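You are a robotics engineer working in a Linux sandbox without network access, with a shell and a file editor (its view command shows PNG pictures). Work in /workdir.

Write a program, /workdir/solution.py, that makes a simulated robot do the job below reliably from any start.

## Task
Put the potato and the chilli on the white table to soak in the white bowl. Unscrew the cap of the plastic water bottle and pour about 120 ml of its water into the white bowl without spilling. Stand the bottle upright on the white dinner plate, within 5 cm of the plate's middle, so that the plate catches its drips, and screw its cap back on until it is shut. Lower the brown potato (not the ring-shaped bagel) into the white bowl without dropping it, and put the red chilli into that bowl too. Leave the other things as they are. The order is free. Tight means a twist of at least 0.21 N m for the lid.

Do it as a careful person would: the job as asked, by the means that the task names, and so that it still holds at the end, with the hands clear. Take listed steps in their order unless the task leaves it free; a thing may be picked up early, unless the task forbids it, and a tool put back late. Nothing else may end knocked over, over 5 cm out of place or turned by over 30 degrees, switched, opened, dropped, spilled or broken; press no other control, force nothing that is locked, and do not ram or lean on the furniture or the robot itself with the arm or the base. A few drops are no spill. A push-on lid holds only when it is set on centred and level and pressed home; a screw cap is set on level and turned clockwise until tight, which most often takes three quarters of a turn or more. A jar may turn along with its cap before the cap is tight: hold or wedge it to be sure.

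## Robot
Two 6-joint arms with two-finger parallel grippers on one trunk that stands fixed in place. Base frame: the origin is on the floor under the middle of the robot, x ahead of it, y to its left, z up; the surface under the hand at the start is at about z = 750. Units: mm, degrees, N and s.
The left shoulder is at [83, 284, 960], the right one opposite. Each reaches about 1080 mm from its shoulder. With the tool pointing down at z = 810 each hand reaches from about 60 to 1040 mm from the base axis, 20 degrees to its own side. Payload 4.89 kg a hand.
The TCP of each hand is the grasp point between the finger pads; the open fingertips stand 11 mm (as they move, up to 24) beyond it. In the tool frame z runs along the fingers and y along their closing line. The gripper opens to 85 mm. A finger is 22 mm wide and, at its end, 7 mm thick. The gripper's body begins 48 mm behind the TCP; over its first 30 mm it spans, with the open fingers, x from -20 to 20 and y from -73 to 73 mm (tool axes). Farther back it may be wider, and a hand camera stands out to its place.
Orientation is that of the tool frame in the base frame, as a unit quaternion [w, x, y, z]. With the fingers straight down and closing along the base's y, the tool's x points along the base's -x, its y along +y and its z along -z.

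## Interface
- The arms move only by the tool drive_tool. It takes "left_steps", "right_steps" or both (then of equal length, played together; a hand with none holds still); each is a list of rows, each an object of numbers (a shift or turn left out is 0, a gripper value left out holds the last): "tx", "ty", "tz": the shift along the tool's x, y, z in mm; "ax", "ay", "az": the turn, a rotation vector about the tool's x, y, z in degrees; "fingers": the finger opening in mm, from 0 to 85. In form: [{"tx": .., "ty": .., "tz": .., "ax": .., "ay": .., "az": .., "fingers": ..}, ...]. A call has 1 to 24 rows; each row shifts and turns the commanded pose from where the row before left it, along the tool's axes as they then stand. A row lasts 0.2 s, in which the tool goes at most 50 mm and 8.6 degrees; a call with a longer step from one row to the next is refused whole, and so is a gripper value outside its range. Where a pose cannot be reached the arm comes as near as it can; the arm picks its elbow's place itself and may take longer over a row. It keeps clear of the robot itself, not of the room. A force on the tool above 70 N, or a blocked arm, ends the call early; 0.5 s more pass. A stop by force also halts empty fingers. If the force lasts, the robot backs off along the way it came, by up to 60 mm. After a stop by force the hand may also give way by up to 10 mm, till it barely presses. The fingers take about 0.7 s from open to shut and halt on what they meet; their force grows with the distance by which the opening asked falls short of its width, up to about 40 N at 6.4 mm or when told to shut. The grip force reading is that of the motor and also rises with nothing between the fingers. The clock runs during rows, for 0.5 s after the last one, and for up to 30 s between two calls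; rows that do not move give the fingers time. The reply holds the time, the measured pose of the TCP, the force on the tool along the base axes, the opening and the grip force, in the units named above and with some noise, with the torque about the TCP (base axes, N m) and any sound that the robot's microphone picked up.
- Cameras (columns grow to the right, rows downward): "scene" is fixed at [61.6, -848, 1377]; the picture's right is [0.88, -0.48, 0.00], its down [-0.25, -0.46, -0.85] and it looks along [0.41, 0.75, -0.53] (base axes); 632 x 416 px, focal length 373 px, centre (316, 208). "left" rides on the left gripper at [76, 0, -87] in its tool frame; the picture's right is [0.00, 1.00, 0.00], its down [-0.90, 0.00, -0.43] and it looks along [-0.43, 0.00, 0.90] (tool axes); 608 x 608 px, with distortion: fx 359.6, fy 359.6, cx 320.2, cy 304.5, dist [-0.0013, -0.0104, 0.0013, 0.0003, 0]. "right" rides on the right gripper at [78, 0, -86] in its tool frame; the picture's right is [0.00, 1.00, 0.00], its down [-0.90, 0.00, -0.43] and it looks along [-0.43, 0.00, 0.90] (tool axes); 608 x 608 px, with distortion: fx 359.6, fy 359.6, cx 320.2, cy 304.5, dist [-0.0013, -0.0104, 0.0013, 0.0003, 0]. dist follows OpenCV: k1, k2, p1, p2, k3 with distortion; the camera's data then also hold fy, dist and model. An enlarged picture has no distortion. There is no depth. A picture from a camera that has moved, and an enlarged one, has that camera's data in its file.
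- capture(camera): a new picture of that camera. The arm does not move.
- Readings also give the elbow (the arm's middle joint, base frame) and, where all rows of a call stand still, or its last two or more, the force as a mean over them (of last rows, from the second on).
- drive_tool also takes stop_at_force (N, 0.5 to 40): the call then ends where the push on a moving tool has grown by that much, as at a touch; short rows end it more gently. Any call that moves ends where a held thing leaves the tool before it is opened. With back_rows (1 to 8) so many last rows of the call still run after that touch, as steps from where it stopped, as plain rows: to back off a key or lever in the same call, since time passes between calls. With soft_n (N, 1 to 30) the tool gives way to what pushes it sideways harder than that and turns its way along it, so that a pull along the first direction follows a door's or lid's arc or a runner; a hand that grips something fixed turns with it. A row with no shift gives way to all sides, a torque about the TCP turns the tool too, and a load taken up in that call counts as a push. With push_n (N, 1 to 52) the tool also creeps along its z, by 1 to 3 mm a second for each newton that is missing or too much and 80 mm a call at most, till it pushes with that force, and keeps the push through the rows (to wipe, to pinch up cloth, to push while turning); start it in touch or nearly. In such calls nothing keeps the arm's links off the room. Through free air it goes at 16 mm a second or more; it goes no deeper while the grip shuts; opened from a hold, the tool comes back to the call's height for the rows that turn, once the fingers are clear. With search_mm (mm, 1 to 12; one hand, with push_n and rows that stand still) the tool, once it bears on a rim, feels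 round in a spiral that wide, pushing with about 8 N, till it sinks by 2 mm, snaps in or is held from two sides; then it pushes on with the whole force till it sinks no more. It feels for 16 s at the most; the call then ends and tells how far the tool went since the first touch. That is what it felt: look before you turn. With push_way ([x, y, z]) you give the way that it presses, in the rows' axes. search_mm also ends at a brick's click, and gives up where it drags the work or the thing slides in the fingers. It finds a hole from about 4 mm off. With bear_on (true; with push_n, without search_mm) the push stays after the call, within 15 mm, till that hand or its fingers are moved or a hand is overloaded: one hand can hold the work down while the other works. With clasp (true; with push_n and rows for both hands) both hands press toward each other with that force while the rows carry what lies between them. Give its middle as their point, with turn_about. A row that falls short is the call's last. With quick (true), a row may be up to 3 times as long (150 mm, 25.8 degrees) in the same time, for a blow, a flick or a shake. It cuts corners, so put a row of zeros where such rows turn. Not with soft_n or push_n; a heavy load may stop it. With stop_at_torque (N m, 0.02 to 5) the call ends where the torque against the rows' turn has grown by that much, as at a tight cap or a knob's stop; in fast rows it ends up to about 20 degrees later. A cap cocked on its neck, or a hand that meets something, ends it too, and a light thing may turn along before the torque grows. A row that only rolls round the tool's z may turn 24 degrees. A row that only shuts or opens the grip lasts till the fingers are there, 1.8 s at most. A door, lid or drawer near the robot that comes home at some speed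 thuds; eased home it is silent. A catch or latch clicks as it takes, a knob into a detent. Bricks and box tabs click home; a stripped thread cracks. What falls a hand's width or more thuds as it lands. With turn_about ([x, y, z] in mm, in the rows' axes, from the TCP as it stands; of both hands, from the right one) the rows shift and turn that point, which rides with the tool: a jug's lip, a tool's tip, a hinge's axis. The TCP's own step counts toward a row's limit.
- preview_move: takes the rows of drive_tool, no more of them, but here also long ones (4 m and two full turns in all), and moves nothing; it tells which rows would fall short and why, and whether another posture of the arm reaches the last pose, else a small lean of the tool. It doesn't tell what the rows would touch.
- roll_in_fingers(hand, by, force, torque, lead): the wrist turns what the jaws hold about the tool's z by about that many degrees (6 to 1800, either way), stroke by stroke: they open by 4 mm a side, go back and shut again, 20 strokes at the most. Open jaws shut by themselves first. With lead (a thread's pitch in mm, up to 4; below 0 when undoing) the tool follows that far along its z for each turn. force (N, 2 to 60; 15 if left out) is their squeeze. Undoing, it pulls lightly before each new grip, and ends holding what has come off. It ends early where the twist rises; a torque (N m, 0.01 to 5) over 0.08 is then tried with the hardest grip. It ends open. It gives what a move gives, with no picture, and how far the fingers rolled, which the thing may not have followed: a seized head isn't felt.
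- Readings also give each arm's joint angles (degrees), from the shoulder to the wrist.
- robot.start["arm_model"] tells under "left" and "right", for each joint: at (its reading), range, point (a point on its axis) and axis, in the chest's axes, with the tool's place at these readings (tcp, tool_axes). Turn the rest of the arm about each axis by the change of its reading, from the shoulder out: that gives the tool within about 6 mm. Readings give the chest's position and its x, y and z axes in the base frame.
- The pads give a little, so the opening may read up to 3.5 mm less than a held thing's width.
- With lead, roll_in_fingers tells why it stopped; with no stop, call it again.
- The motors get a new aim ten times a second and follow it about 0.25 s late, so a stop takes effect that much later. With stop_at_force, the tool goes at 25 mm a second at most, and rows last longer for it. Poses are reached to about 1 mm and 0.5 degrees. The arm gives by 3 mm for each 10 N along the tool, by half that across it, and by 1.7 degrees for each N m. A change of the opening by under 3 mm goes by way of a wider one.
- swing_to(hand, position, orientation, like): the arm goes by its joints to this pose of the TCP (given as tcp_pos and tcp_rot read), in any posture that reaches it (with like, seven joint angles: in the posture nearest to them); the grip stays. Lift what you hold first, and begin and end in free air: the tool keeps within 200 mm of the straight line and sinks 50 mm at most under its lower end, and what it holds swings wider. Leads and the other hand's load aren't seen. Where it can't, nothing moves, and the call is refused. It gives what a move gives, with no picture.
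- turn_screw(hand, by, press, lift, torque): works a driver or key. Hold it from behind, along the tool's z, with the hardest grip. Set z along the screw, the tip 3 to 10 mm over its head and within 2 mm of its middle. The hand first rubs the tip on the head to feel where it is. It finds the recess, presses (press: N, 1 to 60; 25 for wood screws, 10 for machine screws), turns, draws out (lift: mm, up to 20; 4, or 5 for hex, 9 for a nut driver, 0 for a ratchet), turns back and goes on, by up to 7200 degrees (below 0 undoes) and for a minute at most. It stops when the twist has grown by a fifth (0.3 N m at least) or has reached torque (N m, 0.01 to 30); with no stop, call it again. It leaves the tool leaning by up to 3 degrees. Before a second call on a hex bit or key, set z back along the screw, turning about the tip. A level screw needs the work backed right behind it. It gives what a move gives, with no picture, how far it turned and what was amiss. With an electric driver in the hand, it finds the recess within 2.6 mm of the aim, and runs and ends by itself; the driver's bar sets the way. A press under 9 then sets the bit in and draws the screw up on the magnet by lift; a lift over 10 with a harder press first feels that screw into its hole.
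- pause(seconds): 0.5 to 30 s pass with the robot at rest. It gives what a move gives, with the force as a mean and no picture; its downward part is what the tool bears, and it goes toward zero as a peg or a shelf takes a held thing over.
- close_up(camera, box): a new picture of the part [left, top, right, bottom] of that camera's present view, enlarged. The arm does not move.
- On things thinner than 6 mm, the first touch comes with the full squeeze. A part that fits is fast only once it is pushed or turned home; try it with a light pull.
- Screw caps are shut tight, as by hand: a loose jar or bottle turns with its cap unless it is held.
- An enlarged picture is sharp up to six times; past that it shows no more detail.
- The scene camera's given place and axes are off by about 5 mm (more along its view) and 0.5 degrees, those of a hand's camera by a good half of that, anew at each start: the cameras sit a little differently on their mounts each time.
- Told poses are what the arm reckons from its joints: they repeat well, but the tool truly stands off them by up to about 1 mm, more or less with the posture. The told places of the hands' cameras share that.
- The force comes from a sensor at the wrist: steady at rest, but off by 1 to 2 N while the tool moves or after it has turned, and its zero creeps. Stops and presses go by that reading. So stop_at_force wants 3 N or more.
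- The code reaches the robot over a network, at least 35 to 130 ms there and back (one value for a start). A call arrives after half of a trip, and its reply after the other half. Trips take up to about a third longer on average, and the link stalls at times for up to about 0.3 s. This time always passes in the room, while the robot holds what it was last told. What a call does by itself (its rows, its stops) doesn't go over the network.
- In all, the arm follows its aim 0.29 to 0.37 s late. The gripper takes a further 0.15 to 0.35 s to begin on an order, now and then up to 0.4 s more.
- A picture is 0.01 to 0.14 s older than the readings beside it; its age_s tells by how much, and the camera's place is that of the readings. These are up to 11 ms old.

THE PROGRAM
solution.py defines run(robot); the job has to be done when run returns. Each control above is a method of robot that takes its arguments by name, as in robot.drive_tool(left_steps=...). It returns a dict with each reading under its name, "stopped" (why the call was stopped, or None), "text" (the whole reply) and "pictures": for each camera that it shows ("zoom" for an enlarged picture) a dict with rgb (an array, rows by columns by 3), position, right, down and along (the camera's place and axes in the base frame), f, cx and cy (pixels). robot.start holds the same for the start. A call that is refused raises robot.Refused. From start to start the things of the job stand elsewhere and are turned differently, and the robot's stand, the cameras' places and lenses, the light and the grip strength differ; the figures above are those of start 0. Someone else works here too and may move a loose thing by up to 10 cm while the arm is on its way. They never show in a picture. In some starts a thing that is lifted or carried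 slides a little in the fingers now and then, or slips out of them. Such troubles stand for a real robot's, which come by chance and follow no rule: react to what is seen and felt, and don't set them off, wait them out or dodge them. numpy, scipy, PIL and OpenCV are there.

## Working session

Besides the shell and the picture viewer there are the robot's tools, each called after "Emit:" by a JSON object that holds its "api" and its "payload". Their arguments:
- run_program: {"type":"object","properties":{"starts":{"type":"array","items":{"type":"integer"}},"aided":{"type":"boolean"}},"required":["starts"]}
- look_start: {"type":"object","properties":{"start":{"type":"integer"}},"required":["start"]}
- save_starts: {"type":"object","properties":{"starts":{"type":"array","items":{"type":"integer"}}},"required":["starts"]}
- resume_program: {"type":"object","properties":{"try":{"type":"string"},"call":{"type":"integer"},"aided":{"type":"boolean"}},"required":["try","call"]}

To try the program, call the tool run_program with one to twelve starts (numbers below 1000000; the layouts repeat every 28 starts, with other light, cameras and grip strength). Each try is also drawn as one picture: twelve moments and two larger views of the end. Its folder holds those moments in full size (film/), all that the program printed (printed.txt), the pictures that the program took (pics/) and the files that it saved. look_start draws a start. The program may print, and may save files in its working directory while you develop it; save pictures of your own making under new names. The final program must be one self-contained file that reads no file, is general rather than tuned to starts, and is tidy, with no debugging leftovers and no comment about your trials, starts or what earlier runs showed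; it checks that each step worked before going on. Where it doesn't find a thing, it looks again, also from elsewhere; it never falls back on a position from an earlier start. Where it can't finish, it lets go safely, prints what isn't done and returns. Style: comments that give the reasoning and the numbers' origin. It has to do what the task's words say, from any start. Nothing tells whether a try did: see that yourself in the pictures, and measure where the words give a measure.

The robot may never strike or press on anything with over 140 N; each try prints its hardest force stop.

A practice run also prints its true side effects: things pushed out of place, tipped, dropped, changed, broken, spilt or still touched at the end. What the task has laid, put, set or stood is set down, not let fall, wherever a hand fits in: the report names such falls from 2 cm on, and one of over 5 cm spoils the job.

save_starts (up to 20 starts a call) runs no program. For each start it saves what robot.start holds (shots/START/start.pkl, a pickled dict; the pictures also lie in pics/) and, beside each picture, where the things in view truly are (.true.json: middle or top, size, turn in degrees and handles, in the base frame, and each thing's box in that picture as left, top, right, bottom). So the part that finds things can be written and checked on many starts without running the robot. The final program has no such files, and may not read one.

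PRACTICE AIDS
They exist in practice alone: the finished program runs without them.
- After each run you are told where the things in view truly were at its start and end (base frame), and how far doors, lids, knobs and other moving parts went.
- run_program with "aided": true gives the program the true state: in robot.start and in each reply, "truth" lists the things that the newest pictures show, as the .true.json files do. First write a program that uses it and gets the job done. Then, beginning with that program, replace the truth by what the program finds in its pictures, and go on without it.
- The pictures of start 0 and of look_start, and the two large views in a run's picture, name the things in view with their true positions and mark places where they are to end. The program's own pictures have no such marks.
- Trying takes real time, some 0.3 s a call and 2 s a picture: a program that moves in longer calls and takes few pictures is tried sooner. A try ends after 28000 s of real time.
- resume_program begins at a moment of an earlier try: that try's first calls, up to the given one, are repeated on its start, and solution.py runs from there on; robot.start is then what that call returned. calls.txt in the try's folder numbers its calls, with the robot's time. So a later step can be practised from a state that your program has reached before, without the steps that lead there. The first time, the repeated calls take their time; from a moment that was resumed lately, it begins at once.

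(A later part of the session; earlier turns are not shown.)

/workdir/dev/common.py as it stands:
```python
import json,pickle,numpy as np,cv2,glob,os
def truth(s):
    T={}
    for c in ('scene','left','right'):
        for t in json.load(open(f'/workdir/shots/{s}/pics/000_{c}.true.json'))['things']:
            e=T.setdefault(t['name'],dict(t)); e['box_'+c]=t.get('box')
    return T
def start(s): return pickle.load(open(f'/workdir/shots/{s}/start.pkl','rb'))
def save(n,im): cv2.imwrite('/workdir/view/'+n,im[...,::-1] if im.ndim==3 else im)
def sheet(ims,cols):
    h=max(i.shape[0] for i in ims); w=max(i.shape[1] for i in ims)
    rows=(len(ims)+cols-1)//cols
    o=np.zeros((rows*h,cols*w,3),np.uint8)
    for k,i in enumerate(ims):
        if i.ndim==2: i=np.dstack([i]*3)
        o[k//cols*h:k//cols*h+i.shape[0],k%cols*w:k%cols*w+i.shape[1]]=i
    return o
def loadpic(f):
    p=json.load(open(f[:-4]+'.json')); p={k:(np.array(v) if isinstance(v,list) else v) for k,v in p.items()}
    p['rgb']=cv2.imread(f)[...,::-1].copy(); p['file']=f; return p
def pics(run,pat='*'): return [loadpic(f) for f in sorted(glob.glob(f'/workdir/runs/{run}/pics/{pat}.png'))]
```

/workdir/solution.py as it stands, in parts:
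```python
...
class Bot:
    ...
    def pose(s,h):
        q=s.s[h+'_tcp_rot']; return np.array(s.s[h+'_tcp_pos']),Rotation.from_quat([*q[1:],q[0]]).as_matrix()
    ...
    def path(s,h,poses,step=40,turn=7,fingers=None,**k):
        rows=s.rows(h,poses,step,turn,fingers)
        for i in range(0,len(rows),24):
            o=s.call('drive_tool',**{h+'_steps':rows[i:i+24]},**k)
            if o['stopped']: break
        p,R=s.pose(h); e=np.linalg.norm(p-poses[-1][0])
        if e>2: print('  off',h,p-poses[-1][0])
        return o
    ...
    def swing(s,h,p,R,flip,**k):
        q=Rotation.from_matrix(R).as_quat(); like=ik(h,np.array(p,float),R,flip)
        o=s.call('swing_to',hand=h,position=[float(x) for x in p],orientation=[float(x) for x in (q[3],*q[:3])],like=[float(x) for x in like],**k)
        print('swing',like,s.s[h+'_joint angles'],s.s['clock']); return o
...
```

```bash
cd /workdir; grep -v "^#" runs/006*/printed.txt | head -19 | cut -c1-260
```

```text
  off left [0.  0.2 5.3]
touch # 3 t 53.1 p [586.0, 6.2, 979.3] F [-0.7, 0.6, 0.7] M [-0.06, -0.06, 0.01] w 31.1 33.9
   holder # 3 t 53.1 p [586.5, 6.3, 865.6] F [-0.6, 3.5, 2.7] M [-0.26, 0.35, -0.36] w 62.9 33.3
     14 ["stopped in row 18 (left hand): the force on the tool changed by as much as was asked; the commanded pose now lies on the row's line, as far along as the tool got"] 146.4 [[586.0, 6.0, 963.0], -133.0, 0] [[586.0, 6.0, 857.0], -92.0, 0]
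turn # 5 t 55.9 p [585.7, 6.4, 978.1] F [-6.6, -1.2, 3.6] M [0.27, -0.68, 0.18] w 31.1 33.9
   holder # 5 t 55.9 p [586.6, 6.2, 865.6] F [0.6, 2.9, 2.8] M [-0.24, 0.4, -0.32] w 62.9 33.5
     23 [] 46.5 [[586.0, 6.0, 962.0], 127.0, 0] [[586.0, 6.0, 857.0], -92.0, 0]
turn # 7 t 58.8 p [586.2, 6.5, 977.3] F [-14.8, -2.9, 5.3] M [0.85, -1.5, 0.35] w 31.1 33.7
   holder # 7 t 58.8 p [586.8, 6.0, 865.6] F [1.0, 1.2, 2.6] M [-0.16, 0.39, -0.35] w 62.9 33.3
     33 [] -53.4 [[586.0, 6.0, 961.0], 27.0, 0] [[586.0, 6.0, 857.0], -92.0, 0]
turn # 9 t 61.2 p [586.1, 6.4, 976.5] F [-14.5, -5.6, -6.3] M [0.9, -1.87, -0.02] w 31.1 33.4
   holder # 9 t 61.2 p [586.4, 6.3, 865.6] F [-1.0, 2.5, 2.7] M [-0.31, 0.41, 0.03] w 62.9 33.6
     41 ['stopped in row 8 (left hand): the torque grew by the amount asked; the commanded pose is now the measured one'] -122.6 [[586.0, 6.0, 960.0], -42.0, 0] [[585.0, 6.0, 857.0], -92.0, 0]
roll # 11 t 74.5 p [585.9, 6.0, 976.6] F [-14.8, -5.7, -6.8] M [0.86, -1.97, 0.38] w 47.4 0.1
   holder # 11 t 74.5 p [586.4, 6.1, 865.5] F [-0.7, 2.8, 2.8] M [-0.32, 0.36, -0.26] w 61.0 29.1
     72 ['fingers rolled: 1.0', 'strokes: 2', 'stopped: the twist at the wrist rose to the torque asked for'] -130.6 [[585.0, 6.0, 960.0], -51.0, 0] [[585.0, 6.0, 857.0], -100.0, 0]
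roll2 # 13 t 96.3 p [585.9, 6.2, 977.0] F [-13.1, -5.4, -6.4] M [0.81, -1.75, 0.35] w 47.4 0.0
   holder # 13 t 96.3 p [586.5, 6.2, 865.5] F [-1.5, 2.9, 2.3] M [-0.23, 0.28, -0.28] w 61.0 28.7
     122 ['fingers rolled: 1.0', 'strokes: 2', 'stopped: the twist at the wrist rose to the torque asked for'] -77.0 [[585.0, 6.0, 960.0], -51.0, 0] [[585.0, 6.0, 857.0], -100.0, 0]
```

```bash
cd /workdir/dev; cat > src/1_head.py <<'E'
"""Put a potato and a chilli to soak: pour water from a bottle into a bowl, then add them.

One hand (the holder) takes the bottle from the side and keeps it until it stands, shut again,
on the plate. The other hand (the capper) unscrews the cap from above, keeps it during the pour
and screws it back on. The water is measured by its level in the bottle. The chilli goes into
the bowl before the potato, so that it lies in the water and not on top of the potato.

Everything is found with the hand cameras, and is looked at again just before it is used.
Units are mm, degrees, N and ml; places are in the base frame unless the tool frame is named.
"""
import itertools
from collections import namedtuple
from functools import cached_property, lru_cache

import cv2
import numpy as np
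from scipy import ndimage
from scipy.signal import fftconvolve
from scipy.spatial import cKDTree
from scipy.spatial.transform import Rotation

# ---------------------------------------------------------------------------------------------
# The job and its things. Sizes are those of the things themselves; heights count from the foot.
# ---------------------------------------------------------------------------------------------
TABLE = 750.0
POUR_ML = 120.0

BOTTLE_PROFILE = ((0, 27), (10, 32), (130, 32), (148, 28), (168, 22), (186, 15), (213, 14))
WATER_PROFILE = ((3, 26), (11, 31.2), (130, 31.2), (148, 27.5), (168, 21.5), (190, 13), (195, 11),
                 (213, 11))                # (height, radius) of the bottle's outside and inside
MOUTH_HEIGHT, MOUTH_RADIUS = 213.0, 12.0
CAP_TOP, CAP_RADIUS = 216.0, 16.0
RING_HEIGHT, RING_RADIUS = 197.5, 16.3     # the blue seal ring, which stays on the neck

BOWL_RADIUS, BOWL_HEIGHT = 74.5, 67.0
BOWL_INSIDE = ((0, 9), (28, 10), (45, 17), (57, 29), (66, 48), (71, 68))      # (radius, height)
BOWL_OUTSIDE = ((75, 67), (70, 47), (60, 27), (48, 14), (34, 0))
PLATE_RADIUS, PLATE_HEIGHT = 134.0, 23.0
PLATE_TOP = ((0, 8), (72, 8), (90, 19), (135, 25))                            # (radius, height)

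SIZES = {"potato": (85.0, 61.0, 48.0), "chilli": (92.0, 18.0, 18.0)}          # without the stalk

UP = np.array([0.0, 0.0, 1.0])


class Trouble(Exception):
    """A step did not work and cannot be put right where it is."""


def turn(axis, degrees):
    """The matrix of a turn about the x, y or z axis."""
    c, s = np.cos(np.radians(degrees)), np.sin(np.radians(degrees))
    if axis == "x":
        return np.array([[1, 0, 0], [0, c, -s], [0, s, c]])
    if axis == "y":
        return np.array([[c, 0, s], [0, 1, 0], [-s, 0, c]])
    return np.array([[c, -s, 0], [s, c, 0], [0, 0, 1]])


def heading(degrees):
    """The level unit vector of that bearing."""
    return turn("z", degrees)[:, 0]


def bearing(vector):
    return np.degrees(np.arctan2(vector[1], vector[0]))


def above(place, height):
    """The point at that height over the table."""
    return np.array([place[0], place[1], TABLE + height])


def apart(a, b):
    """The level distance between two places."""
    return float(np.hypot(a[0] - b[0], a[1] - b[1]))


def angle_between(axes_a, axes_b):
    return float(np.degrees(np.arccos(np.clip((np.trace(axes_a.T @ axes_b) - 1) / 2, -1, 1))))


def circle(count):
    """That many level unit vectors, evenly spread."""
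    angles = np.arange(count) * 2 * np.pi / count
    return np.stack([np.cos(angles), np.sin(angles), 0 * angles], axis=1)


E
cat > src/2_robot.py <<'E'
# ---------------------------------------------------------------------------------------------
# The robot's build. Lengths and ranges are those of robot.start["arm_model"], with every joint
# turned back to zero; the left arm is the mirror image of the right one.
# ---------------------------------------------------------------------------------------------
SIDES = ("left", "right")
MIRROR = {"left": np.diag([1.0, -1.0, 1.0]), "right": np.eye(3)}
SHOULDER = np.array([60.0, -420.0, 960.0])
UPPER_ARM, FOREARM, SIDE_STEP, WRIST_LINK, HAND_LENGTH = 425.0, 392.0, 134.0, 100.0, 242.0
TOOL_AT_ZERO = np.array([[-1.0, 0, 0], [0, 0, 1], [0, 1, 0]])
JOINT_RANGES = np.array([[-170, 170], [-95, 112], [2, 164], [-66, 273], [-170, 170], [-175, 175]])
OPEN = 85.0

Pose = namedtuple("Pose", "point axes")    # the TCP, and the tool's axes as columns


def other(side):
    return "right" if side == "left" else "left"


def shoulder(side):
    return MIRROR[side] @ SHOULDER


def pointing_down(yaw=0.0, lean=0.0):
    """Fingers down and leaning toward the bearing yaw, with the camera behind them."""
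    return turn("z", yaw) @ turn("y", 180 - lean)


def pointing_level(yaw):
    """Fingers level along the bearing yaw, with the camera on top."""
    return pointing_down(yaw, 90)


def shifted(pose, shift):
    return Pose(pose.point + shift, pose.axes)


def backed_off(pose, distance):
    return shifted(pose, -distance * pose.axes[:, 2])


def solve_joints(side, pose, wrist):
    """The six joint angles for a pose, elbow up, or None. wrist is the fifth angle's sign."""
    mirror = MIRROR[side]
    axes = mirror @ pose.axes @ mirror
    centre = mirror @ pose.point - HAND_LENGTH * axes[:, 2] - SHOULDER
    out = np.hypot(centre[0], centre[1])
    if out <= SIDE_STEP:
        return None
    pan = bearing(centre) - np.degrees(np.arcsin(SIDE_STEP / out))
    centre, axes = turn("z", -pan) @ centre, turn("z", -pan) @ axes
    yaw = wrist * np.degrees(np.arccos(np.clip(axes[1, 2], -1, 1)))
    slope = np.degrees(np.arctan2(-wrist * axes[0, 2], -wrist * axes[2, 2]))
    rest = turn("x", yaw) @ turn("y", -slope) @ axes @ TOOL_AT_ZERO.T
    x, _, z = centre - WRIST_LINK * turn("y", slope)[:, 0]
    cosine = (x * x + z * z - UPPER_ARM ** 2 - FOREARM ** 2) / (2 * UPPER_ARM * FOREARM)
    if abs(cosine) > 1:
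        return None
    bend = np.arccos(cosine)
    lift = np.degrees(np.arctan2(x, z)
                      - np.arctan2(FOREARM * np.sin(bend), UPPER_ARM + FOREARM * cosine))
    pitch = (lift + np.degrees(bend) - slope - JOINT_RANGES[3, 0]) % 360 + JOINT_RANGES[3, 0]
    joints = np.array([pan, lift, np.degrees(bend), pitch, yaw, bearing((rest[0, 0], rest[0, 2]))])
    return joints if joint_room(joints) > 0 else None


def joint_room(joints):
    """How far the joint nearest to an end of its range is from it."""
    return min(np.min(joints - JOINT_RANGES[:, 0]), np.min(JOINT_RANGES[:, 1] - joints))


def arm_chain(side, joints):
    """The tool's pose, and the arm's links as (start, end, radius), from the base outward."""
    pan, lift, bend, pitch, yaw, roll = joints
    plane = turn("z", pan)
    across = plane[:, 1]
    elbow = SHOULDER + UPPER_ARM * plane @ turn("y", lift)[:, 2]
    wrist = elbow + FOREARM * plane @ turn("y", lift + bend)[:, 2]
    frame = plane @ turn("y", lift + bend - pitch)
    centre = wrist + SIDE_STEP * across + WRIST_LINK * frame[:, 0]
    axes = frame @ turn("x", -yaw) @ turn("y", roll) @ TOOL_AT_ZERO
    beside = SIDE_STEP * across
    links = [(SHOULDER - 130 * UP, SHOULDER, 70), (SHOULDER, SHOULDER + beside, 70),
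             (SHOULDER + beside, elbow + beside, 58), (elbow + beside, elbow, 66),
             (elbow, wrist, 44), (wrist - 15 * across, wrist + beside, 44),
             (wrist + beside - 20 * frame[:, 0], centre, 43)]
    mirror = MIRROR[side]
    return (Pose(mirror @ (centre + HAND_LENGTH * axes[:, 2]), mirror @ axes @ mirror),
            [(mirror @ start, mirror @ end, radius) for start, end, radius in links])


def fingertip_reach(opening):
    """How far the fingertips stand beyond the TCP: they swing on links 57.5 mm long."""
    return np.sqrt(57.5 ** 2 - (opening / 2 - 5.7) ** 2) - 33.0


@lru_cache(maxsize=None)
def hand_balls(opening):
    """Balls (x, y, z, radius) in the tool frame that cover the hand at that opening."""
    half, tip = opening / 2, fingertip_reach(opening)
    pivot = (half + 7.5, tip - 44.5)
    heel = (half + 25.5, tip - 51)
    swing = np.arcsin(37 / 57.5) - np.arcsin((half - 5.7) / 57.5)
    knuckle = (30.6 + 31.7 * np.cos(swing - 0.12), -83.5 + 31.7 * np.sin(swing - 0.12))
    # The bars of a finger's linkage: two ends (y, z), half the thickness, half the width.
    bars = [((half + 4, tip - 4), (half + 4, tip - 34), 4, 11),
            ((half + 9, tip - 17), (half + 11, tip - 42), 6, 11),
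            (pivot, heel, 8, 14), (heel, knuckle, 7, 14), (knuckle, (30.6, -83.5), 8, 14),
            (pivot, (13.2, -77.5), 8, 19)]
    balls = [(x, sign * y, z, radius)
             for start, end, radius, width in bars
             for y, z in np.linspace(start, end, int(apart(start, end) / (1.4 * radius)) + 2)
             for sign in (-1, 1) for x in (radius - width, width - radius)]
    balls += [(0, sign * (half + 4), tip - 4, 4) for sign in (-1, 1)]
    balls += [(0, 0, z, 41) for z in range(-105, -280, -28)]         # body and last joint
    balls += [(83, 0, -100, 24), (55, 0, -110, 12), (-40, 0, -104, 23)]   # camera, stalk, socket
    return np.array(balls)


def placed(balls, pose):
    """Balls of the tool frame in the base frame."""
    return np.column_stack([pose.point + balls[:, :3] @ pose.axes.T, balls[:, 3]])


def link_balls(links):
    return np.array([(*point, radius) for start, end, radius in links for point in
                     np.linspace(start, end, int(np.linalg.norm(end - start) / 40) + 2)])


def gap(balls_a, balls_b):
    """The least distance between two sets of balls."""
    between = np.linalg.norm(balls_a[:, None, :3] - balls_b[None, :, :3], axis=2)
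    return float(np.min(between - balls_a[:, 3:] - balls_b[:, 3]))


E
cat > src/3_vision.py <<'E'
# ---------------------------------------------------------------------------------------------
# Seeing
# ---------------------------------------------------------------------------------------------
Sighting = namedtuple("Sighting", "place score footprint", defaults=(None,))


class Grid:
    """Level cells over a part of the table."""

    def __init__(self, low, high, cell):
        self.cell = cell
        self.places = np.stack(np.meshgrid(np.arange(low[0], high[0], cell),
                                           np.arange(low[1], high[1], cell), indexing="ij"), -1)

    @classmethod
    def around(cls, place, reach, cell):
        return cls(np.subtract(place[:2], reach), np.add(place[:2], reach), cell)

    @classmethod
    def workspace(cls, cell):
        """All that lies ahead of the robot within reach of a hand or its wrist."""
        return cls((80.0, -950.0), (1250.0, 950.0), cell)

    def at(self, height):
        return np.dstack([self.places, np.full(self.places.shape[:2], TABLE + height)])


class Photo:
    """A picture of a hand's camera, with that hand's pose and opening when it was taken."""

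    def __init__(self, picture, pose, opening, mount_error=(0.0, 0.0, 0.0)):
        self.rgb = np.asarray(picture["rgb"])
        self.pose, self.opening = pose, opening
        self.axes = np.array([picture["right"], picture["down"], picture["along"]], float)
        self.origin = picture["position"] + np.asarray(mount_error) @ self.axes
        self.focal = picture["f"]
        self.centre = np.array([picture["cx"], picture["cy"]])
        self.distortion = np.asarray(picture.get("dist", np.zeros(5)), float)

    def bend(self, flat):
        """The lens's distortion (OpenCV's model) of points on the plane at unit depth."""
        k1, k2, p1, p2, k3 = self.distortion
        x, y = np.clip(flat[..., 0], -1.2, 1.2), np.clip(flat[..., 1], -1.2, 1.2)
        r2 = x * x + y * y
        radial = r2 * (k1 + r2 * (k2 + r2 * k3))
        return np.stack([x * radial + 2 * p1 * x * y + p2 * (r2 + 2 * x * x),
                         y * radial + 2 * p2 * x * y + p1 * (r2 + 2 * y * y)], -1)

    def pixels(self, points):
        local = (points - self.origin) @ self.axes.T
        flat = local[..., :2] / np.maximum(local[..., 2:], 1e-3)
        return np.clip(self.centre + self.focal * (flat + self.bend(flat)), -1e4, 1e4)

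    def rays(self, pixels):
        flat = (pixels - self.centre) / self.focal
        return (flat - self.bend(flat)) @ self.axes[:2] + self.axes[2]

    def on_level(self, pixels, height):
        rays = self.rays(pixels)
        return self.origin + rays * (TABLE + height - self.origin[2]) / rays[..., 2:]

    def sample(self, points, *layers):
        """The values of per-pixel layers where a sheet of points appears; 0 outside."""
        where = self.pixels(points).astype(np.float32)
        return [cv2.remap(layer.astype(np.float32), where, None, cv2.INTER_LINEAR)
                for layer in layers]

    @cached_property
    def clear(self):
        """The pixels that the hand itself does not hide."""
        mask = np.zeros(self.rgb.shape[:2], np.uint8)
        mask[2:-2, 2:-2] = 1
        for *point, radius in placed(hand_balls(round(self.opening)), self.pose):
            depth = (point - self.origin) @ self.axes[2]
            if depth > radius + 10:
                cv2.circle(mask, self.pixels(np.array(point)).astype(int).tolist(),
                           int(self.focal * (radius + 3) / depth), 0, -1)
        mask[int(self.centre[1] + 0.55 * self.focal):] = 0          # the palm, 29 degrees down
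        return mask > 0

    @cached_property
    def colour(self):
        """RGB without the camera's colour cast, the white table being about 1."""
        smooth = cv2.GaussianBlur(self.rgb.astype(np.float32), (0, 0), 0.8)
        some = smooth[self.clear][::11]
        top, mean = some.max(1), some.mean(1)
        white = max(np.percentile(mean, 80), 1.0)
        # Table, crockery, walls and floor are all neutral; burnt-out pixels have lost the cast.
        neutral = (top < 248) & (mean > 0.55 * white) & (np.ptp(some, axis=1) < 0.25 * top)
        cast = np.median(some[neutral] / mean[neutral, None], 0) if neutral.sum() > 50 else 1.0
        return (smooth / cast / white).astype(np.float32)

    @cached_property
    def hsv(self):
        return cv2.split(cv2.cvtColor(self.colour, cv2.COLOR_RGB2HSV))

    def tinted(self, hue, spread, saturation, value=0.15):
        h, s, v = self.hsv
        return (abs((h - hue + 180) % 360 - 180) < spread) & (s > saturation) & (v > value)

    @cached_property
    def masks(self):
        """The pixels that have the colour of each thing (hues: 222, 36 and 358 degrees)."""
        return {"cap": self.tinted(222, 16, 0.3), "potato": self.tinted(35, 13, 0.26),
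                "chilli": self.tinted(356, 16, 0.27)}


def disc(radius):
    size = 2 * max(int(round(radius)), 1) + 1
    return cv2.getStructuringElement(cv2.MORPH_ELLIPSE, (size, size))


def grown(mask, radius):
    return cv2.dilate(mask.astype(np.uint8), disc(radius)) > 0


def depth_inside(mask):
    """For each cell of a mask, how many cells it lies from the mask's edge."""
    return cv2.distanceTransform(mask.astype(np.uint8), cv2.DIST_L2, 5)


def mount_error(photos):
    """How far a hand's camera truly sits from its told place, along the camera's axes.

    The open fingertips are at known places in the tool frame, so where they appear tells where
    the camera is. The brightest of several pictures shows them against the white table.
    """
    photo = photos[0]
    bright = np.max([p.rgb.max(2) for p in photos], axis=0).astype(np.float32)
    bright = cv2.GaussianBlur(bright, (0, 0), 1.0)
    steps = np.arange(-28, 28.1, 0.25)                               # 9 mm: thrice the usual error
    shifts = np.stack(np.meshgrid(steps, steps), -1)
    half = photo.opening / 2
    corners = np.array([(11, half + 7.6, 0), (10, half + 7.6, 9.3), (10, half, 9.3),
                        (-9, half, 10.8), (-11, half, 7), (-11, half, -4)])
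    equations, seen = [], []
    for sign in (-1, 1):
        points = photo.pose.point + (corners * (1, sign, 1)) @ photo.pose.axes.T
        outline = photo.pixels(points)
        contrast = np.zeros(shifts.shape[:2])
        for start, end in zip(outline, outline[1:]):
            along = (end - start) / np.linalg.norm(end - start)
            outward = sign * np.array([-along[1], along[0]])
            for pixel in np.linspace(start, end, int(np.linalg.norm(end - start) / 3) + 2)[1:-1]:
                for way in (-1, 1):
                    where = (shifts + pixel + way * outward).astype(np.float32)
                    contrast += way * cv2.remap(bright, where, None, cv2.INTER_CUBIC)
        x, y, depth = photo.axes @ (points[2:4].mean(0) - photo.origin)
        equations += [(-1, 0, x / depth), (0, -1, y / depth)]
        seen += list(shifts.reshape(-1, 2)[contrast.argmax()] * depth / photo.focal)
    return np.linalg.lstsq(np.array(equations), np.array(seen), rcond=None)[0]


def find_rim(photos, grid, radius, height, keep_off=None):
    """The middle of a white dish with a rim of that radius and height, or None.

    White on white leaves only faint edges, so an edge counts by its direction, hardly by its
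    strength. Only a rim at the right height falls on the same cells in all pictures.
    """
    span = np.arange(-int(radius / grid.cell) - 4, int(radius / grid.cell) + 5) * grid.cell
    offsets = span[:, None] + 1j * span[None, :]
    ring = np.exp(-0.5 * ((abs(offsets) - radius) / 1.5) ** 2)
    ring /= ring.sum()
    inside = abs(offsets) < 0.9 * radius
    fit, seen, light, area = 0.0, 0.0, 0.0, 1e-3
    for photo in photos:
        grey, clear = photo.sample(grid.at(height), photo.colour.mean(2), photo.clear)
        clear = ~grown(clear < 0.99, 3)
        slope = (ndimage.gaussian_filter(grey, 0.8, order=(1, 0))
                 + 1j * ndimage.gaussian_filter(grey, 0.8, order=(0, 1)))
        edges = clear * slope ** 2 / (abs(slope) ** 2 + 0.012 ** 2)  # 0.012: above the grain
        fit = fit + edges
        seen = seen + clear
        light = light + clear * (grey > 0.55)
    fit = fftconvolve(fit, ring * np.exp(-2j * np.angle(offsets)), "same").real
    score = fit / np.maximum(fftconvolve(seen, ring, "same"), 0.8 * np.sqrt(len(photos)))
    score *= fftconvolve(light, inside, "same") > 0.6 * (fftconvolve(seen, inside, "same") + area)
    if keep_off is not None:
        score *= np.linalg.norm(grid.places - keep_off[0], axis=2) > keep_off[1]
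    best = np.unravel_index(score.argmax(), score.shape)
    if score[best] < 0.25:
        return None
    near = np.linalg.norm(grid.places - grid.places[best], axis=2) < 6
    weight = np.maximum(score[near] - 0.7 * score[best], 0)
    return Sighting(weight @ grid.places[near] / weight.sum(), float(score[best]))


def blobs(photo, grid, name, height, core):
    """The wholly visible patches of a thing's colour, as they would lie at that height.

    Patches that touch are parted where they are narrower than twice core. Each is given as its
    cells' places, its greatest thickness and the share of it that is holes.
    """
    mask, clear = photo.sample(grid.at(height), photo.masks[name], photo.clear)
    hidden = grown(clear < 0.5, 1)
    mask = (mask > 0.5) & (clear >= 0.5)
    filled = ndimage.binary_fill_holes(
        cv2.morphologyEx(mask.astype(np.uint8), cv2.MORPH_CLOSE, disc(2 / grid.cell)))
    depth = depth_inside(filled) * grid.cell
    labels, count = ndimage.label(depth > core, np.ones((3, 3)))
    if not count:
        return
    distance, nearest = ndimage.distance_transform_edt(labels == 0, return_indices=True)
    labels = labels[tuple(nearest)] * (filled & (distance * grid.cell < 1.3 * core + 2))
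    for label in range(1, count + 1):
        cells = labels == label
        if (cells & hidden).sum() * grid.cell < 8:
            yield grid.places[cells], 2 * depth[cells].max(), 1 - mask[cells].mean()


def long_axis(footprint):
    """The level unit vector along which a patch is longest."""
    return np.linalg.eigh(np.cov(footprint.T))[1][:, 1]


def likeness(*misfits):
    """1 for a perfect match; each misfit is given in units of its tolerance."""
    return float(np.exp(-0.5 * np.sum(np.square(misfits))))


def sightings(photo, grid, name):
    """All that looks like the cap, the potato or the chilli in a picture.

    Size and shape tell them from things of the same colour: the bagel is over 100 mm wide and
    has a hole, the apple is thick, the carrot long, the roll of tape a thin ring.
    """
    height, core = {"cap": (CAP_TOP - 6, 10), "potato": (24, 21), "chilli": (9, 1)}[name]
    found = []
    for footprint, thickness, holes in blobs(photo, grid, name, height, core):
        if len(footprint) < 20:
            continue
        length = np.ptp(footprint @ long_axis(footprint))
        if name == "cap":
            score = likeness((thickness - 33) / 5, (length - 38) / 10)
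        elif name == "potato":
            score = likeness((thickness - 63) / 8, (length - 86) / 10, holes / 0.03)
        else:
            score = likeness((thickness - 18) / 5, (length - 86) / 15)
        if score > 0.1:
            found.append(Sighting(footprint.mean(0), score, footprint))
    return found


def find_by_colour(photos, grid, name):
    """The sighting that most pictures agree on, from the one that looks down on it best."""
    found = [(photo, sighting) for photo in photos for sighting in sightings(photo, grid, name)]
    if not found:
        return None

    def support(sighting):
        return sum(s.score for _, s in found if apart(s.place, sighting.place) < 25)

    best = max((sighting for _, sighting in found), key=support)
    _, chosen = min(((p, s) for p, s in found if apart(s.place, best.place) < 25),
                    key=lambda ps: apart(ps[0].origin, ps[1].place) - 500 * ps[1].score)
    return chosen._replace(score=support(best))


def find_cap_top(photo, near, foot):
    """The middle of the cap to a fraction of a mm, seen from close above, or None.

    The outline's far half is that of the cap's top alone; its side and the ring show below it.
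    """
    grid = Grid.around(near, 130, 0.5)
    for footprint, thickness, _ in blobs(photo, grid, "cap", foot + CAP_TOP - 1, 10):
        if abs(thickness - 2 * CAP_RADIUS) < 5:
            away = bearing(footprint.mean(0) - photo.origin[:2])
            ways = np.array([heading(away + angle)[:2] for angle in range(-90, 91, 10)])
            reach = (footprint @ ways.T).max(0)
            radius = (reach[0] + reach[-1]) / 2
            if abs(radius - CAP_RADIUS) < 2.5:
                return np.linalg.lstsq(ways, reach - radius, rcond=None)[0]
    return None


def find_ring(photo, near):
    """The middle of the bottle's seal ring in the tool frame, seen from the side, or None.

    Its edges give the bearing and the distance. near is where it is expected; of the ring and
    the cap, which are equally wide, the ring is the lower.
    """
    count, labels, stats, _ = cv2.connectedComponentsWithStats(
        cv2.morphologyEx(photo.tinted(222, 16, 0.42).astype(np.uint8), cv2.MORPH_OPEN, disc(1)))
    camera = (photo.origin - photo.pose.point) @ photo.pose.axes
    found = []
    for label in np.flatnonzero(stats[1:, cv2.CC_STAT_AREA] > 150) + 1:
        rows, columns = np.nonzero(labels == label)
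        rays = photo.rays(np.column_stack([columns, rows])) @ photo.pose.axes
        angles = np.arctan2(rays[:, 1], rays[:, 2])
        slopes = rays[:, 0] / np.hypot(rays[:, 1], rays[:, 2])
        low, high = np.percentile(angles, (0.3, 99.7))
        distance = RING_RADIUS / np.sin((high - low) / 2)
        middle = (low + high) / 2
        front = abs(angles - middle) < (high - low) / 6
        if front.any():
            heights = np.sort(camera[0] + slopes[front] * (distance - RING_RADIUS))
            found.append((heights, distance, middle))
    return found


def find_water_level(photo, bottle):
    """The height of the water in the upright bottle, whose foot and axes are given, or None.

    From above the surface is a teal disc. The label may hide its near side, so the far edge is
    sought: the level at which a circle has most teal just within it and least just beyond it.
    """
    red, green, blue = cv2.split(cv2.GaussianBlur(photo.colour, (0, 0), 1.0))
    teal = np.clip(np.minimum(2 * green - red - blue, blue - red) / (green + 0.05), 0, 0.08) / 0.08
    levels = np.arange(40.0, 175.0, 0.25)
    radii = np.interp(levels, *np.transpose(WATER_PROFILE))
    away = bearing(bottle.point - photo.origin)
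    ways = np.array([heading(away + angle) for angle in range(-50, 51, 2)])
    middles = bottle.point + levels[:, None] * bottle.axes[:, 2]
    edge = middles[:, None] + radii[:, None, None] * ways
    within = np.mean([photo.sample(edge - d * UP, teal)[0] for d in (0.5, 1.5, 2.5, 4)], (0, 2))
    beyond = np.mean([photo.sample(edge + d * UP, teal)[0] for d in (0.5, 1.5, 2.5, 4)], (0, 2))
    step = within - beyond
    return float(levels[step.argmax()]) if step.max() > 0.25 else None


def find_clutter(photos, grid, known):
    """Points on the things, other than the known ones (balls), that stand out from the table.

    A point may be solid if every picture shows something coloured or dark there. Seen from
    above, that leaves too much, so a thing is also taken to be no taller than it is wide.
    """
    heights = np.concatenate([np.arange(4, 90, 8), np.arange(100, 280, 15)])
    points = np.concatenate([grid.at(height) for height in heights])
    solid, carved = np.zeros((2, *points.shape[:2]), bool)
    for photo in photos:
        _, saturation, value = photo.hsv
        clear = photo.clear.astype(np.uint8)
        for *point, radius in known:
            depth = (point - photo.origin) @ photo.axes[2]
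            if depth > 2 * radius:
                size = photo.focal * radius * np.linalg.norm(point - photo.origin) / depth ** 2
                cv2.circle(clear, photo.pixels(np.array(point)).astype(int).tolist(),
                           int(size) + 1, 0, -1)
        thing = ((saturation > 0.17) & (value > 0.35) | (saturation > 0.35) | (value < 0.25))
        thing = cv2.morphologyEx((thing & (clear > 0)).astype(np.uint8), cv2.MORPH_CLOSE, disc(2))
        inside = depth_inside(ndimage.binary_fill_holes(thing))
        width = np.zeros(inside.shape, np.float32)
        for radius in (1, 2, 3, 4, 6, 8, 11, 14, 18, 23, 29, 36, 45):
            if inside.max() >= radius:
                width[(depth_inside(inside < radius) <= 1.2 * radius) & (inside > 0)] = 2.3 * radius
        width, clear = photo.sample(points, width, clear)
        width *= ((points - photo.origin) @ photo.axes[2]) / photo.focal
        occupied = points[..., 2] - TABLE <= np.where(width < 190, np.minimum(width, 85), np.inf)
        solid |= occupied & (clear > 0.5)
        carved |= ~occupied & (clear > 0.5)
    solid = (solid & ~carved).reshape(len(heights), -1)
    return points.reshape(len(heights), -1, 3)[solid]


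E
cat > build.sh <<'E'
#!/bin/bash
cd /workdir/dev; cat src/*.py > sol.py
if [ "$1" = final ]; then cp sol.py ../solution.py; elif [ -n "$1" ]; then cat sol.py devlog.py "$@" > ../solution.py; fi
E
chmod +x build.sh; ./build.sh
cat >> common.py <<'E'
def photo_of(S,p,side,s,opening=85.2,err=(0,0,0)):
    """rebuild a Photo (with tool pose) from a saved picture"""
    from scipy.spatial.transform import Rotation
    d=start(s) if os.path.exists(f'/workdir/shots/{s}') else start(0)
    p0=d['pictures'][side]; q=d[side+'_tcp_rot']; R=Rotation.from_quat([*q[1:],q[0]]).as_matrix()
    A0=np.array([p0['right'],p0['down'],p0['along']]); A=np.array([p['right'],p['down'],p['along']])
    Q=A.T@A0
    return S.Photo(p,S.Pose(p['position']+Q@(d[side+'_tcp_pos']-p0['position']),Q@R),opening,err)
def survey(S,s,run='005'):
    out=[];E={}
    for side in ('left','right'):
        P=pics(f'{run}_start{s}','*'+side)[:3]
        E[side]=S.mount_error([photo_of(S,p,side,s) for p in P])
        out+=[photo_of(S,p,side,s,err=E[side]) for p in P]
    return out,E
np.set_printoptions(precision=1,suppress=True,linewidth=170)
E
cat > t4.py <<'E'
from common import *
import sol as S,time
for s in range(12):
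    t0=time.time(); P,E=survey(S,s); T=truth(s); g=S.Grid.workspace(2.0); t1=time.time()
    pl=S.find_rim(P,g,S.PLATE_RADIUS,S.PLATE_HEIGHT); bo=S.find_rim(P,g,S.BOWL_RADIUS,S.BOWL_HEIGHT,(pl.place,170))
    R={'dinner plate':pl,'cereal bowl':bo,'lid':S.find_by_colour(P,g,'cap'),'potato':S.find_by_colour(P,g,'potato'),'chilli':S.find_by_colour(P,g,'chilli')}
    print(s,E['left'],E['right'],' '.join(f"{n[-5:]} {r.place-T[n]['centre'][:2]} {r.score:.2f}" if r else n+' NONE' for n,r in R.items()),f'{t1-t0:.1f} {time.time()-t1:.1f}')
E
python3 t4.py
```

```text
0 [-2.6 -0.9 -0.9] [ 1.9  6.6 -4. ] plate [-1.3 -0.3] 0.82  bowl [-5.3 -0.3] 0.69 lid [-0.3  2.4] 0.70 otato [-1.   4.6] 5.34 hilli [-0.8 -0.1] 3.97 0.8 4.0
1 [ 0.  -2.4  5. ] [-0.6  4.  -7.1] plate [-0.1 -1. ] 0.78  bowl [-5.3  0.8] 0.70 lid [-4.8  1. ] 0.75 otato [-6.7  1.2] 3.75 hilli [-3.3  5. ] 4.28 0.7 3.4
2 [ 2.5 -1.4  4.6] [-0.4  1.9 -3.6] plate [-1.3  3.6] 0.77  bowl [-3.4  2.8] 0.74 lid [-1.9  1. ] 1.57 otato [-2.7  0.2] 1.46 hilli [4.7 2.8] 3.69 0.6 4.2
3 [-0.8  0.1 -0.1] [ 1.6 -0.1  3.5] plate [0.3 0.8] 0.90  bowl [-1.2  1.6] 0.73 lid [-0.5  1. ] 0.65 otato [-0.3  0.6] 1.79 hilli [4.5 5.3] 3.58 0.8 3.5
4 [-0.3 -2.1  9.1] [-0.8  1.6 -3.8] plate [-0.5 -1.6] 0.81  bowl [-1.1 -1.6] 0.76 lid [-0.8 -0.8] 2.13 otato [-0.5 -3. ] 2.84 hilli [-5.3 -4.7] 3.68 0.5 3.8
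5 [ 6.  -0.5  0.6] [-0.2  3.5 -0.9] plate [-1.9 -0.2] 0.74  bowl [-2.6 -1.6] 0.75 lid [ 0.3 -1.6] 0.65 otato [ 0.8 -1.1] 3.47 hilli [-4.7  1. ] 2.74 0.6 3.9
6 [0.2 1.6 4.6] [ 1.4  1.  -3.9] plate [-1.4 -1.7] 0.71  bowl [-1.4 -2.2] 0.71 lid [0.6 0.8] 1.71 otato [ 2.8 -2.5] 1.78 hilli [ 0.1 -7. ] 2.84 0.7 4.1
7 [-0.2 -6.8 -2.4] [ 1.9  2.3 -8.8] plate [-2.9 -2.1] 0.85  bowl [-3.6 -2.1] 0.72 lid [-1.1  0.3] 2.07 otato [ 0.5 -0.5] 2.10 hilli [0.7 1.2] 2.70 0.7 4.1
8 [-4.4 -2.   5.6] [-1.1 -0.7 -3. ] plate [ 2.3 -1.4] 0.83  bowl [-2.1  1.2] 0.70 lid [-0.2  3.1] 1.73 otato [0.8 1.2] 1.80 hilli [ 4.4 -6.2] 3.04 0.7 4.1
9 [-0.4 -2.4  1.9] [ 1.8  0.9 -1.3] plate [-0.7 -4. ] 0.83  bowl [-3.8 -4.1] 0.59 lid [-0.3 -3.2] 2.89 otato [-0.4 -4.7] 1.55 hilli [2.3 3.4] 2.88 0.7 3.2
10 [ 2.  -2.6 -1.8] [ 1.5  1.9 -0.1] plate [-6.6 -2.5] 0.75  bowl [-4.3 -3.5] 0.61 lid [ 0.8 -0.2] 1.81 otato [ 1.5 -2. ] 1.16 hilli [ 8.3 -0.9] 5.54 0.6 3.1
11 [-1.3 -0.3  1.4] [-2.   0.5 -3.4] plate [0.3 0.1] 0.77  bowl [-1.7 -0.5] 0.73 lid [-2.1 -0.5] 0.65 otato [-1.1 -0.5] 2.77 hilli [-9.6  1.5] 3.47 0.6 4.5
```

```bash
cd /workdir/dev; cat > t5.py <<'E'
from common import *
import sol as S,time
s=14
L=pics('003_start14','*left'); Rr=pics('003_start14','*right')+pics('004_start14','*right')
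EL=S.mount_error([photo_of(S,p,'left',s) for p in L[:3]]); ER=S.mount_error([photo_of(S,p,'right',s) for p in Rr[:3]]); print(EL,ER)
for p,w in zip(L[1:4],(85,85,50)):
    print(S.find_cap_top(photo_of(S,p,'left',s,w,EL),(586,6),0),S.find_cap_top(photo_of(S,p,'left',s,w),(586,6),0))
for k,p in enumerate(Rr[1:]):
    if 8<k<18: continue
    ph=photo_of(S,p,'right',s,85 if k<4 else 63,ER); cam=(ph.origin-ph.pose.point)@ph.pose.axes
    print(p['file'][-13:],ph.pose.point)
    for hs,d,m in S.find_ring(ph,None):
        X=cam+d*np.array([0,np.sin(m),np.cos(m)]); X[0]=0
        if d<330: print('    ',X,(ph.pose.point+ph.pose.axes@X)[:2],np.percentile(hs,[1,50,99])+(ph.pose.point[2]-750 if k<6 else 115.4))
    foot=np.array([586,6,750.]) if k<6 else ph.pose.point-[0,0,115.4]
    if k<7 or k>17: print('    level',S.find_water_level(ph,S.Pose(foot,np.eye(3))))
ims=[]
for s in (1,2,9,6):
    P,E=survey(S,s); T=truth(s); t0=time.time()
    B=T['lid']['centre']; known=np.array([(B[0],B[1],750+h,38) for h in range(20,220,20)])
    C=S.find_clutter(P,S.Grid.workspace(8.0),known); print(len(C),time.time()-t0)
    H=np.zeros((160,240),np.float32); np.maximum.at(H,((C[:,0]/8).astype(int),((C[:,1]+950)/8).astype(int)),C[:,2]-750)
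    im=cv2.applyColorMap(np.clip(H*2,0,255).astype(np.uint8),cv2.COLORMAP_TURBO)[...,::-1]; ims.append(cv2.resize(im,None,fx=2.5,fy=2.5,interpolation=0))
save('s.png',sheet(ims,2))
E
python3 t5.py
```

```text
[ 1.4  0.1 -5.1] [ 1.2 -2.3  0.9]
[586.2   6. ] [585.9   4.8]
[586.5   6. ] [585.4   4.9]
[586.8   5.9] [584.9   5.2]
007_right.png [ 422.5 -108.7  895.2]
     [  0.    0.5 240.6] [619.6  29.3] [204.1 210.7 217.2]
     [  0.   -2.3 117.2] [517.  -39.5] [110.8 114.3 117.1]
    level None
009_right.png [503.2 -50.6 874. ]
     [  0.    1.6 123.1] [604.7  18.9] [206.  212.3 218.8]
     [  0.    1.5 122. ] [603.7  18.4] [199.4 201.3 203. ]
     [ 0.   0.6 47.4] [542.3 -23.7] [102.  105.6 108.7]
    level 124.75
011_right.png [537.  -28.  865.4]
     [ 0.   0.9 75.8] [599.4  14.9] [206.3 212.8 219.3]
     [ 0.   0.9 75.4] [599.2  14.6] [199.8 201.7 203.5]
     [ 0.   1.  27.2] [559.8 -13.1] [88.6 92.1 96. ]
    level 124.75
014_right.png [586.6   6.4 865.5]
     [0.  0.5 9.3] [594.4  11.3] [206.7 210.3 213.8]
     [0.  0.2 8.3] [593.5  11. ] [199.9 201.9 203.9]
    level 124.25
016_right.png [586.3   6.5 865.6]
     [0.  0.  9.6] [594.2  12. ] [206.7 210.5 214. ]
     [ 0.  -0.3  8.7] [593.2  11.7] [199.8 201.9 203.9]
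    level 124.25
038_right.png [586.1   6.8 865.5]
     [ 0.  -0.3  8.3] [592.8  11.8] [199.7 201.8 203.6]
    level 124.0
043_right.png [586.4   6.8 965.2]
     [ 0.  -0.3  8.8] [593.4  12.1] [199.6 201.7 203.6]
    level 123.25
051_right.png [ 764.3 -103.5  845.5]
     [ 0.  -1.4 25.9] [789.3 -96.4] [201.1 203.7 206.1]
057_right.png [ 766.6 -104.1  849.5]
     [ 0.  -1.6 23.9] [789.5 -97.6] [200.9 203.4 205.8]
118_right.png [744.3 -21.3 964.7]
     [ 0.  -0.5  8.1] [752.  -18.7] [199.6 201.5 203.5]
    level 90.25
9573 1.3277256488800049
23570 1.236543893814087
7647 1.242689847946167
10285 1.2297585010528564
```

View /workdir/view/s.png

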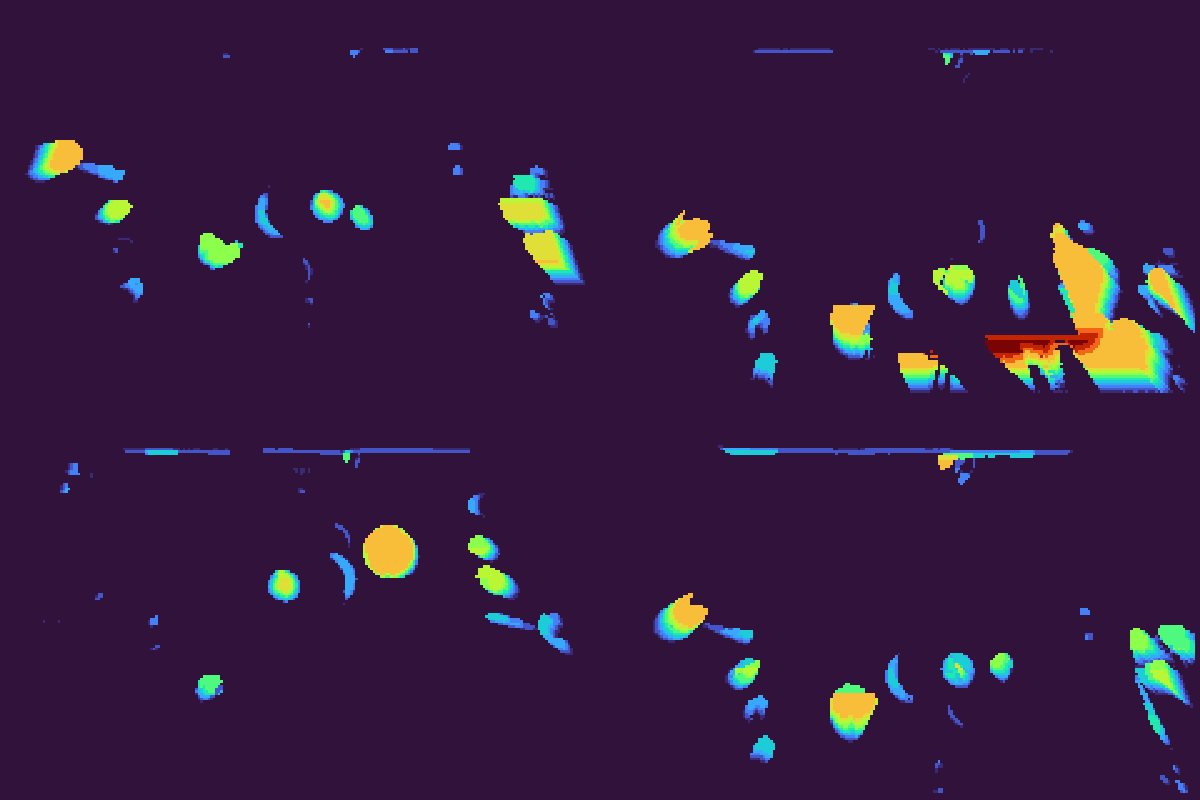

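```bash
cd /workdir/dev; python3 - <<'E'
import re
s=open('src/3_vision.py').read()
a=s.index('def find_ring('); b=s.index('def find_water_level(')
s=s[:a]+'''def find_neck(photo, near, foot):
    """The middle of the open bottle's seal ring, seen from close above, or None."""
    grid = Grid.around(near, 40, 0.25)
    blue, clear = photo.sample(grid.at(foot + RING_HEIGHT), photo.masks["cap"], photo.clear)
    span = np.arange(-80, 81) * grid.cell
    out = np.hypot(span[:, None], span)
    band, beyond = abs(out - RING_RADIUS + 1) < 1.5, abs(out - RING_RADIUS - 2.5) < 1
    score = fftconvolve(blue * clear, band / band.sum() - beyond / beyond.sum(), "same")
    if score.max() < 0.25:
        return None
    return grid.places[score > 0.9 * score.max()].mean(0)


def find_ring(photo):
    """The middle of the bottle's seal ring in the tool frame, seen from the side, or None.

    A blue band's edges give its bearing and its distance. The ring is the band that then comes
    out 4 mm tall and near its height; the cap is 13 mm tall, and the label is far lower.
    """
    blue = cv2.morphologyEx(photo.tinted(222, 16, 0.22).astype(np.uint8), cv2.MORPH_OPEN, disc(2))
    _, labels, stats, _ = cv2.connectedComponentsWithStats(blue, connectivity=4)
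    camera = (photo.origin - photo.pose.point) @ photo.pose.axes
    best, best_score = None, 0.05
    for label in np.flatnonzero(stats[1:, cv2.CC_STAT_WIDTH] > 30) + 1:
        rows, columns = np.nonzero(labels == label)
        rays = photo.rays(np.column_stack([columns, rows])) @ photo.pose.axes
        angles = np.arctan2(rays[:, 1], rays[:, 2])
        middle, distance = (angles.min() + angles.max()) / 2, RING_RADIUS / np.sin(np.ptp(angles) / 2)
        off = angles - middle
        to_front = distance * np.cos(off) - np.sqrt(
            np.maximum(RING_RADIUS ** 2 - (distance * np.sin(off)) ** 2, 0))
        heights = camera[0] + to_front * rays[:, 0] / np.hypot(rays[:, 1], rays[:, 2])
        low, height, high = np.percentile(heights, (25, 50, 75))
        for tall, over in ((4.3, 0.0), (13.0, 9.8), (19.0, 7.5)):    # the ring, the cap, or both
            score = likeness(np.log(2 * (high - low) / tall) / 0.2,
                             (height - over - RING_HEIGHT + GRIP_HEIGHT) / 15)
            if score > best_score:
                best_score = score
                best = np.array([height - over, camera[1] + distance * np.sin(middle),
                                 camera[2] + distance * np.cos(middle)])
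    return best


'''+s[b:]
a=s.index('def find_clutter(')
s=s[:a]+'''def find_table(photos, grid):
    """Which cells lie on the table: the hull of the largest white patch."""
    white = np.any([photo.sample(grid.at(0), photo.colour.min(2) * photo.clear)[0] > 0.75
                    for photo in photos], axis=0)
    labels, count = ndimage.label(ndimage.binary_opening(white, iterations=2))
    if not count:
        return np.ones(white.shape, bool)
    largest = np.argwhere(labels == 1 + np.bincount(labels.ravel())[1:].argmax())
    hull = cv2.convexHull(largest[:, ::-1].astype(np.int32))
    return grown(cv2.fillConvexPoly(np.zeros(white.shape, np.uint8), hull, 1), 1)


def find_clutter(photos, places, known):
    """Points on the things over these places, other than the known ones (balls).

    A point may be solid if every picture shows something coloured or dark there. Seen from
    above that leaves too much, so a thing is also taken to be no taller than it is wide, and a
    small one (fruit, dishes, tools: under 250 mm long) to be 85 mm tall at most.
    """
    heights = np.concatenate([np.arange(4, 90, 8), np.arange(100, 260, 15)])
    points = np.array([np.column_stack([places, np.full(len(places), TABLE + height)])
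                       for height in heights])
    solid, carved = np.zeros((2, *points.shape[:2]), bool)
    for photo in photos:
        _, saturation, value = photo.hsv
        clear = photo.clear & ~photo.covered_by(known)
        thing = (saturation > 0.18) & (value > 0.6) | (saturation > 0.33) | (value < 0.3)
        thing = cv2.morphologyEx((thing & clear).astype(np.uint8), cv2.MORPH_CLOSE, disc(2)) > 0
        mm_per_pixel = (photo.origin[2] - TABLE) / photo.focal
        holes, _ = ndimage.label(~thing)
        thing |= clear & (np.bincount(holes.ravel()) * mm_per_pixel ** 2 < 2000)[holes]   # glints
        inside = depth_inside(thing)
        tallest = np.zeros(inside.shape, np.float32)
        for width in (4, 8, 14, 20, 28, 36, 46, 58, 72):
            radius = width / 2 / mm_per_pixel
            if inside.max() >= radius:
                tallest[depth_inside(inside < radius) <= radius + 1] = 1.2 * width
        _, labels, stats, _ = cv2.connectedComponentsWithStats((tallest > 50).astype(np.uint8))
        large = stats[:, 2:4].max(1) * mm_per_pixel > 250
        tallest[large[labels] & (labels > 0)] = heights[-1]
        tallest, thing, clear = photo.sample(points, tallest, grown(thing, 1), clear)
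        solid |= (clear > 0.5) & (heights[:, None] <= tallest)
        carved |= (clear > 0.5) & (thing < 0.5)
    return points[solid & ~carved]


'''
a=s.index('    @cached_property\n    def clear'); b=s.index('    @cached_property\n    def colour')
s=s[:a]+'''    def covered_by(self, balls):
        """The pixels that these balls cover."""
        mask = np.zeros(self.rgb.shape[:2], np.uint8)
        for ball in balls:
            way = ball[:3] - self.origin
            if way @ self.axes[2] > ball[3] + 10:
                across = np.linalg.svd(way[None])[2][1:]
                outline = self.pixels(ball[:3] + ball[3] * circle(16)[:, :2] @ across)
                cv2.fillConvexPoly(mask, np.round(outline).astype(np.int32), 1)
        return mask > 0

    @cached_property
    def clear(self):
        """The pixels that the robot and what it holds do not hide."""
        hand = placed(hand_balls(round(self.opening)), self.pose) + (0, 0, 0, 3)
        mask = ~self.covered_by([*hand, *self.in_the_way])
        mask[int(self.centre[1] + 0.55 * self.focal):] = False       # the palm, 29 degrees down
        mask[:2] = mask[:, :2] = mask[:, -2:] = False
        return mask

'''+s[b:]
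s=s.replace('''    """A picture of a hand's camera, with that hand's pose and opening when it was taken."""

    def __init__(self, picture, pose, opening, mount_error=(0.0, 0.0, 0.0)):
        self.rgb = np.asarray(picture["rgb"])
        self.pose, self.opening = pose, opening
''','''    """A picture of a hand's camera, with that hand's pose and opening when it was taken."""

    def __init__(self, picture, pose, opening, mount_error=(0.0, 0.0, 0.0), in_the_way=()):
        self.rgb = np.asarray(picture["rgb"])
        self.pose, self.opening, self.in_the_way = pose, opening, in_the_way
''')
open('src/3_vision.py','w').write(s)
s=open('src/1_head.py').read()
s=s.replace("RING_HEIGHT, RING_RADIUS = 197.5, 16.3     # the blue seal ring, which stays on the neck\n","RING_HEIGHT, RING_RADIUS = 199.7, 16.3     # the blue seal ring, which stays on the neck\nGRIP_HEIGHT = 115.0                        # the 22 mm fingers lie just under the bottle's shoulder\n")
open('src/1_head.py','w').write(s)
s=open('t5.py').read()
a=s.index("    for hs,d,m"); b=s.index("    foot=")
s=s[:a]+"    X=S.find_ring(ph); print('    ',X,None if X is None else ph.pose.point+ph.pose.axes@X)\n"+s[b:]
s=s.replace("C=S.find_clutter(P,S.Grid.workspace(8.0),known)","g=S.Grid.workspace(8.0); C=S.find_clutter(P,g.places[S.find_table(P,g)],known)").replace("ims=[]","print('neck',S.find_neck(photo_of(S,L[5],'left',s,31,EL),(586,6),0))\nims=[]").replace("print(p['file'][-13:],ph.pose.point)","print(p['file'][-13:],end='')")
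open('t5.py','w').write(s)
E
./build.sh; python3 t5.py
```

```text
[ 1.4  0.1 -5.1] [ 1.2 -2.3  0.9]
[586.2   6. ] [585.9   4.8]
[586.5   6. ] [585.4   4.9]
[586.8   5.9] [584.9   5.2]
007_right.png     [ 56.1   0.6 223.7] [605.8  19.4 951.6]
    level None
009_right.png     [ 78.2   1.6 110. ] [594.   11.3 952.4]
    level 124.75
011_right.png     [86.6  0.8 66.5] [591.8   9.4 952.1]
    level 124.75
014_right.png     [86.   0.3  3. ] [589.1   7.7 951.5]
    level 124.25
016_right.png     [85.8 -0.2  3.2] [588.8   8.3 951.4]
    level 124.25
038_right.png     [85.8 -0.2  3.2] [588.7   8.7 951.3]
    level 124.0
043_right.png     [85.7 -0.2  3.2] [ 588.8    8.6 1051. ]
    level 123.25
051_right.png     [86.  -0.5  5. ] [748.3 -23.1 872.1]
057_right.png     [85.8 -0.1  3.3] [748.6 -23.1 871.5]
118_right.png     [85.7 -0.2  3.1] [ 747.5  -19.8 1050.4]
    level 90.25
neck [573.3  28.5]
14250 1.1829438209533691
34358 1.100438117980957
13712 1.0635406970977783
10625 1.0986204147338867
```

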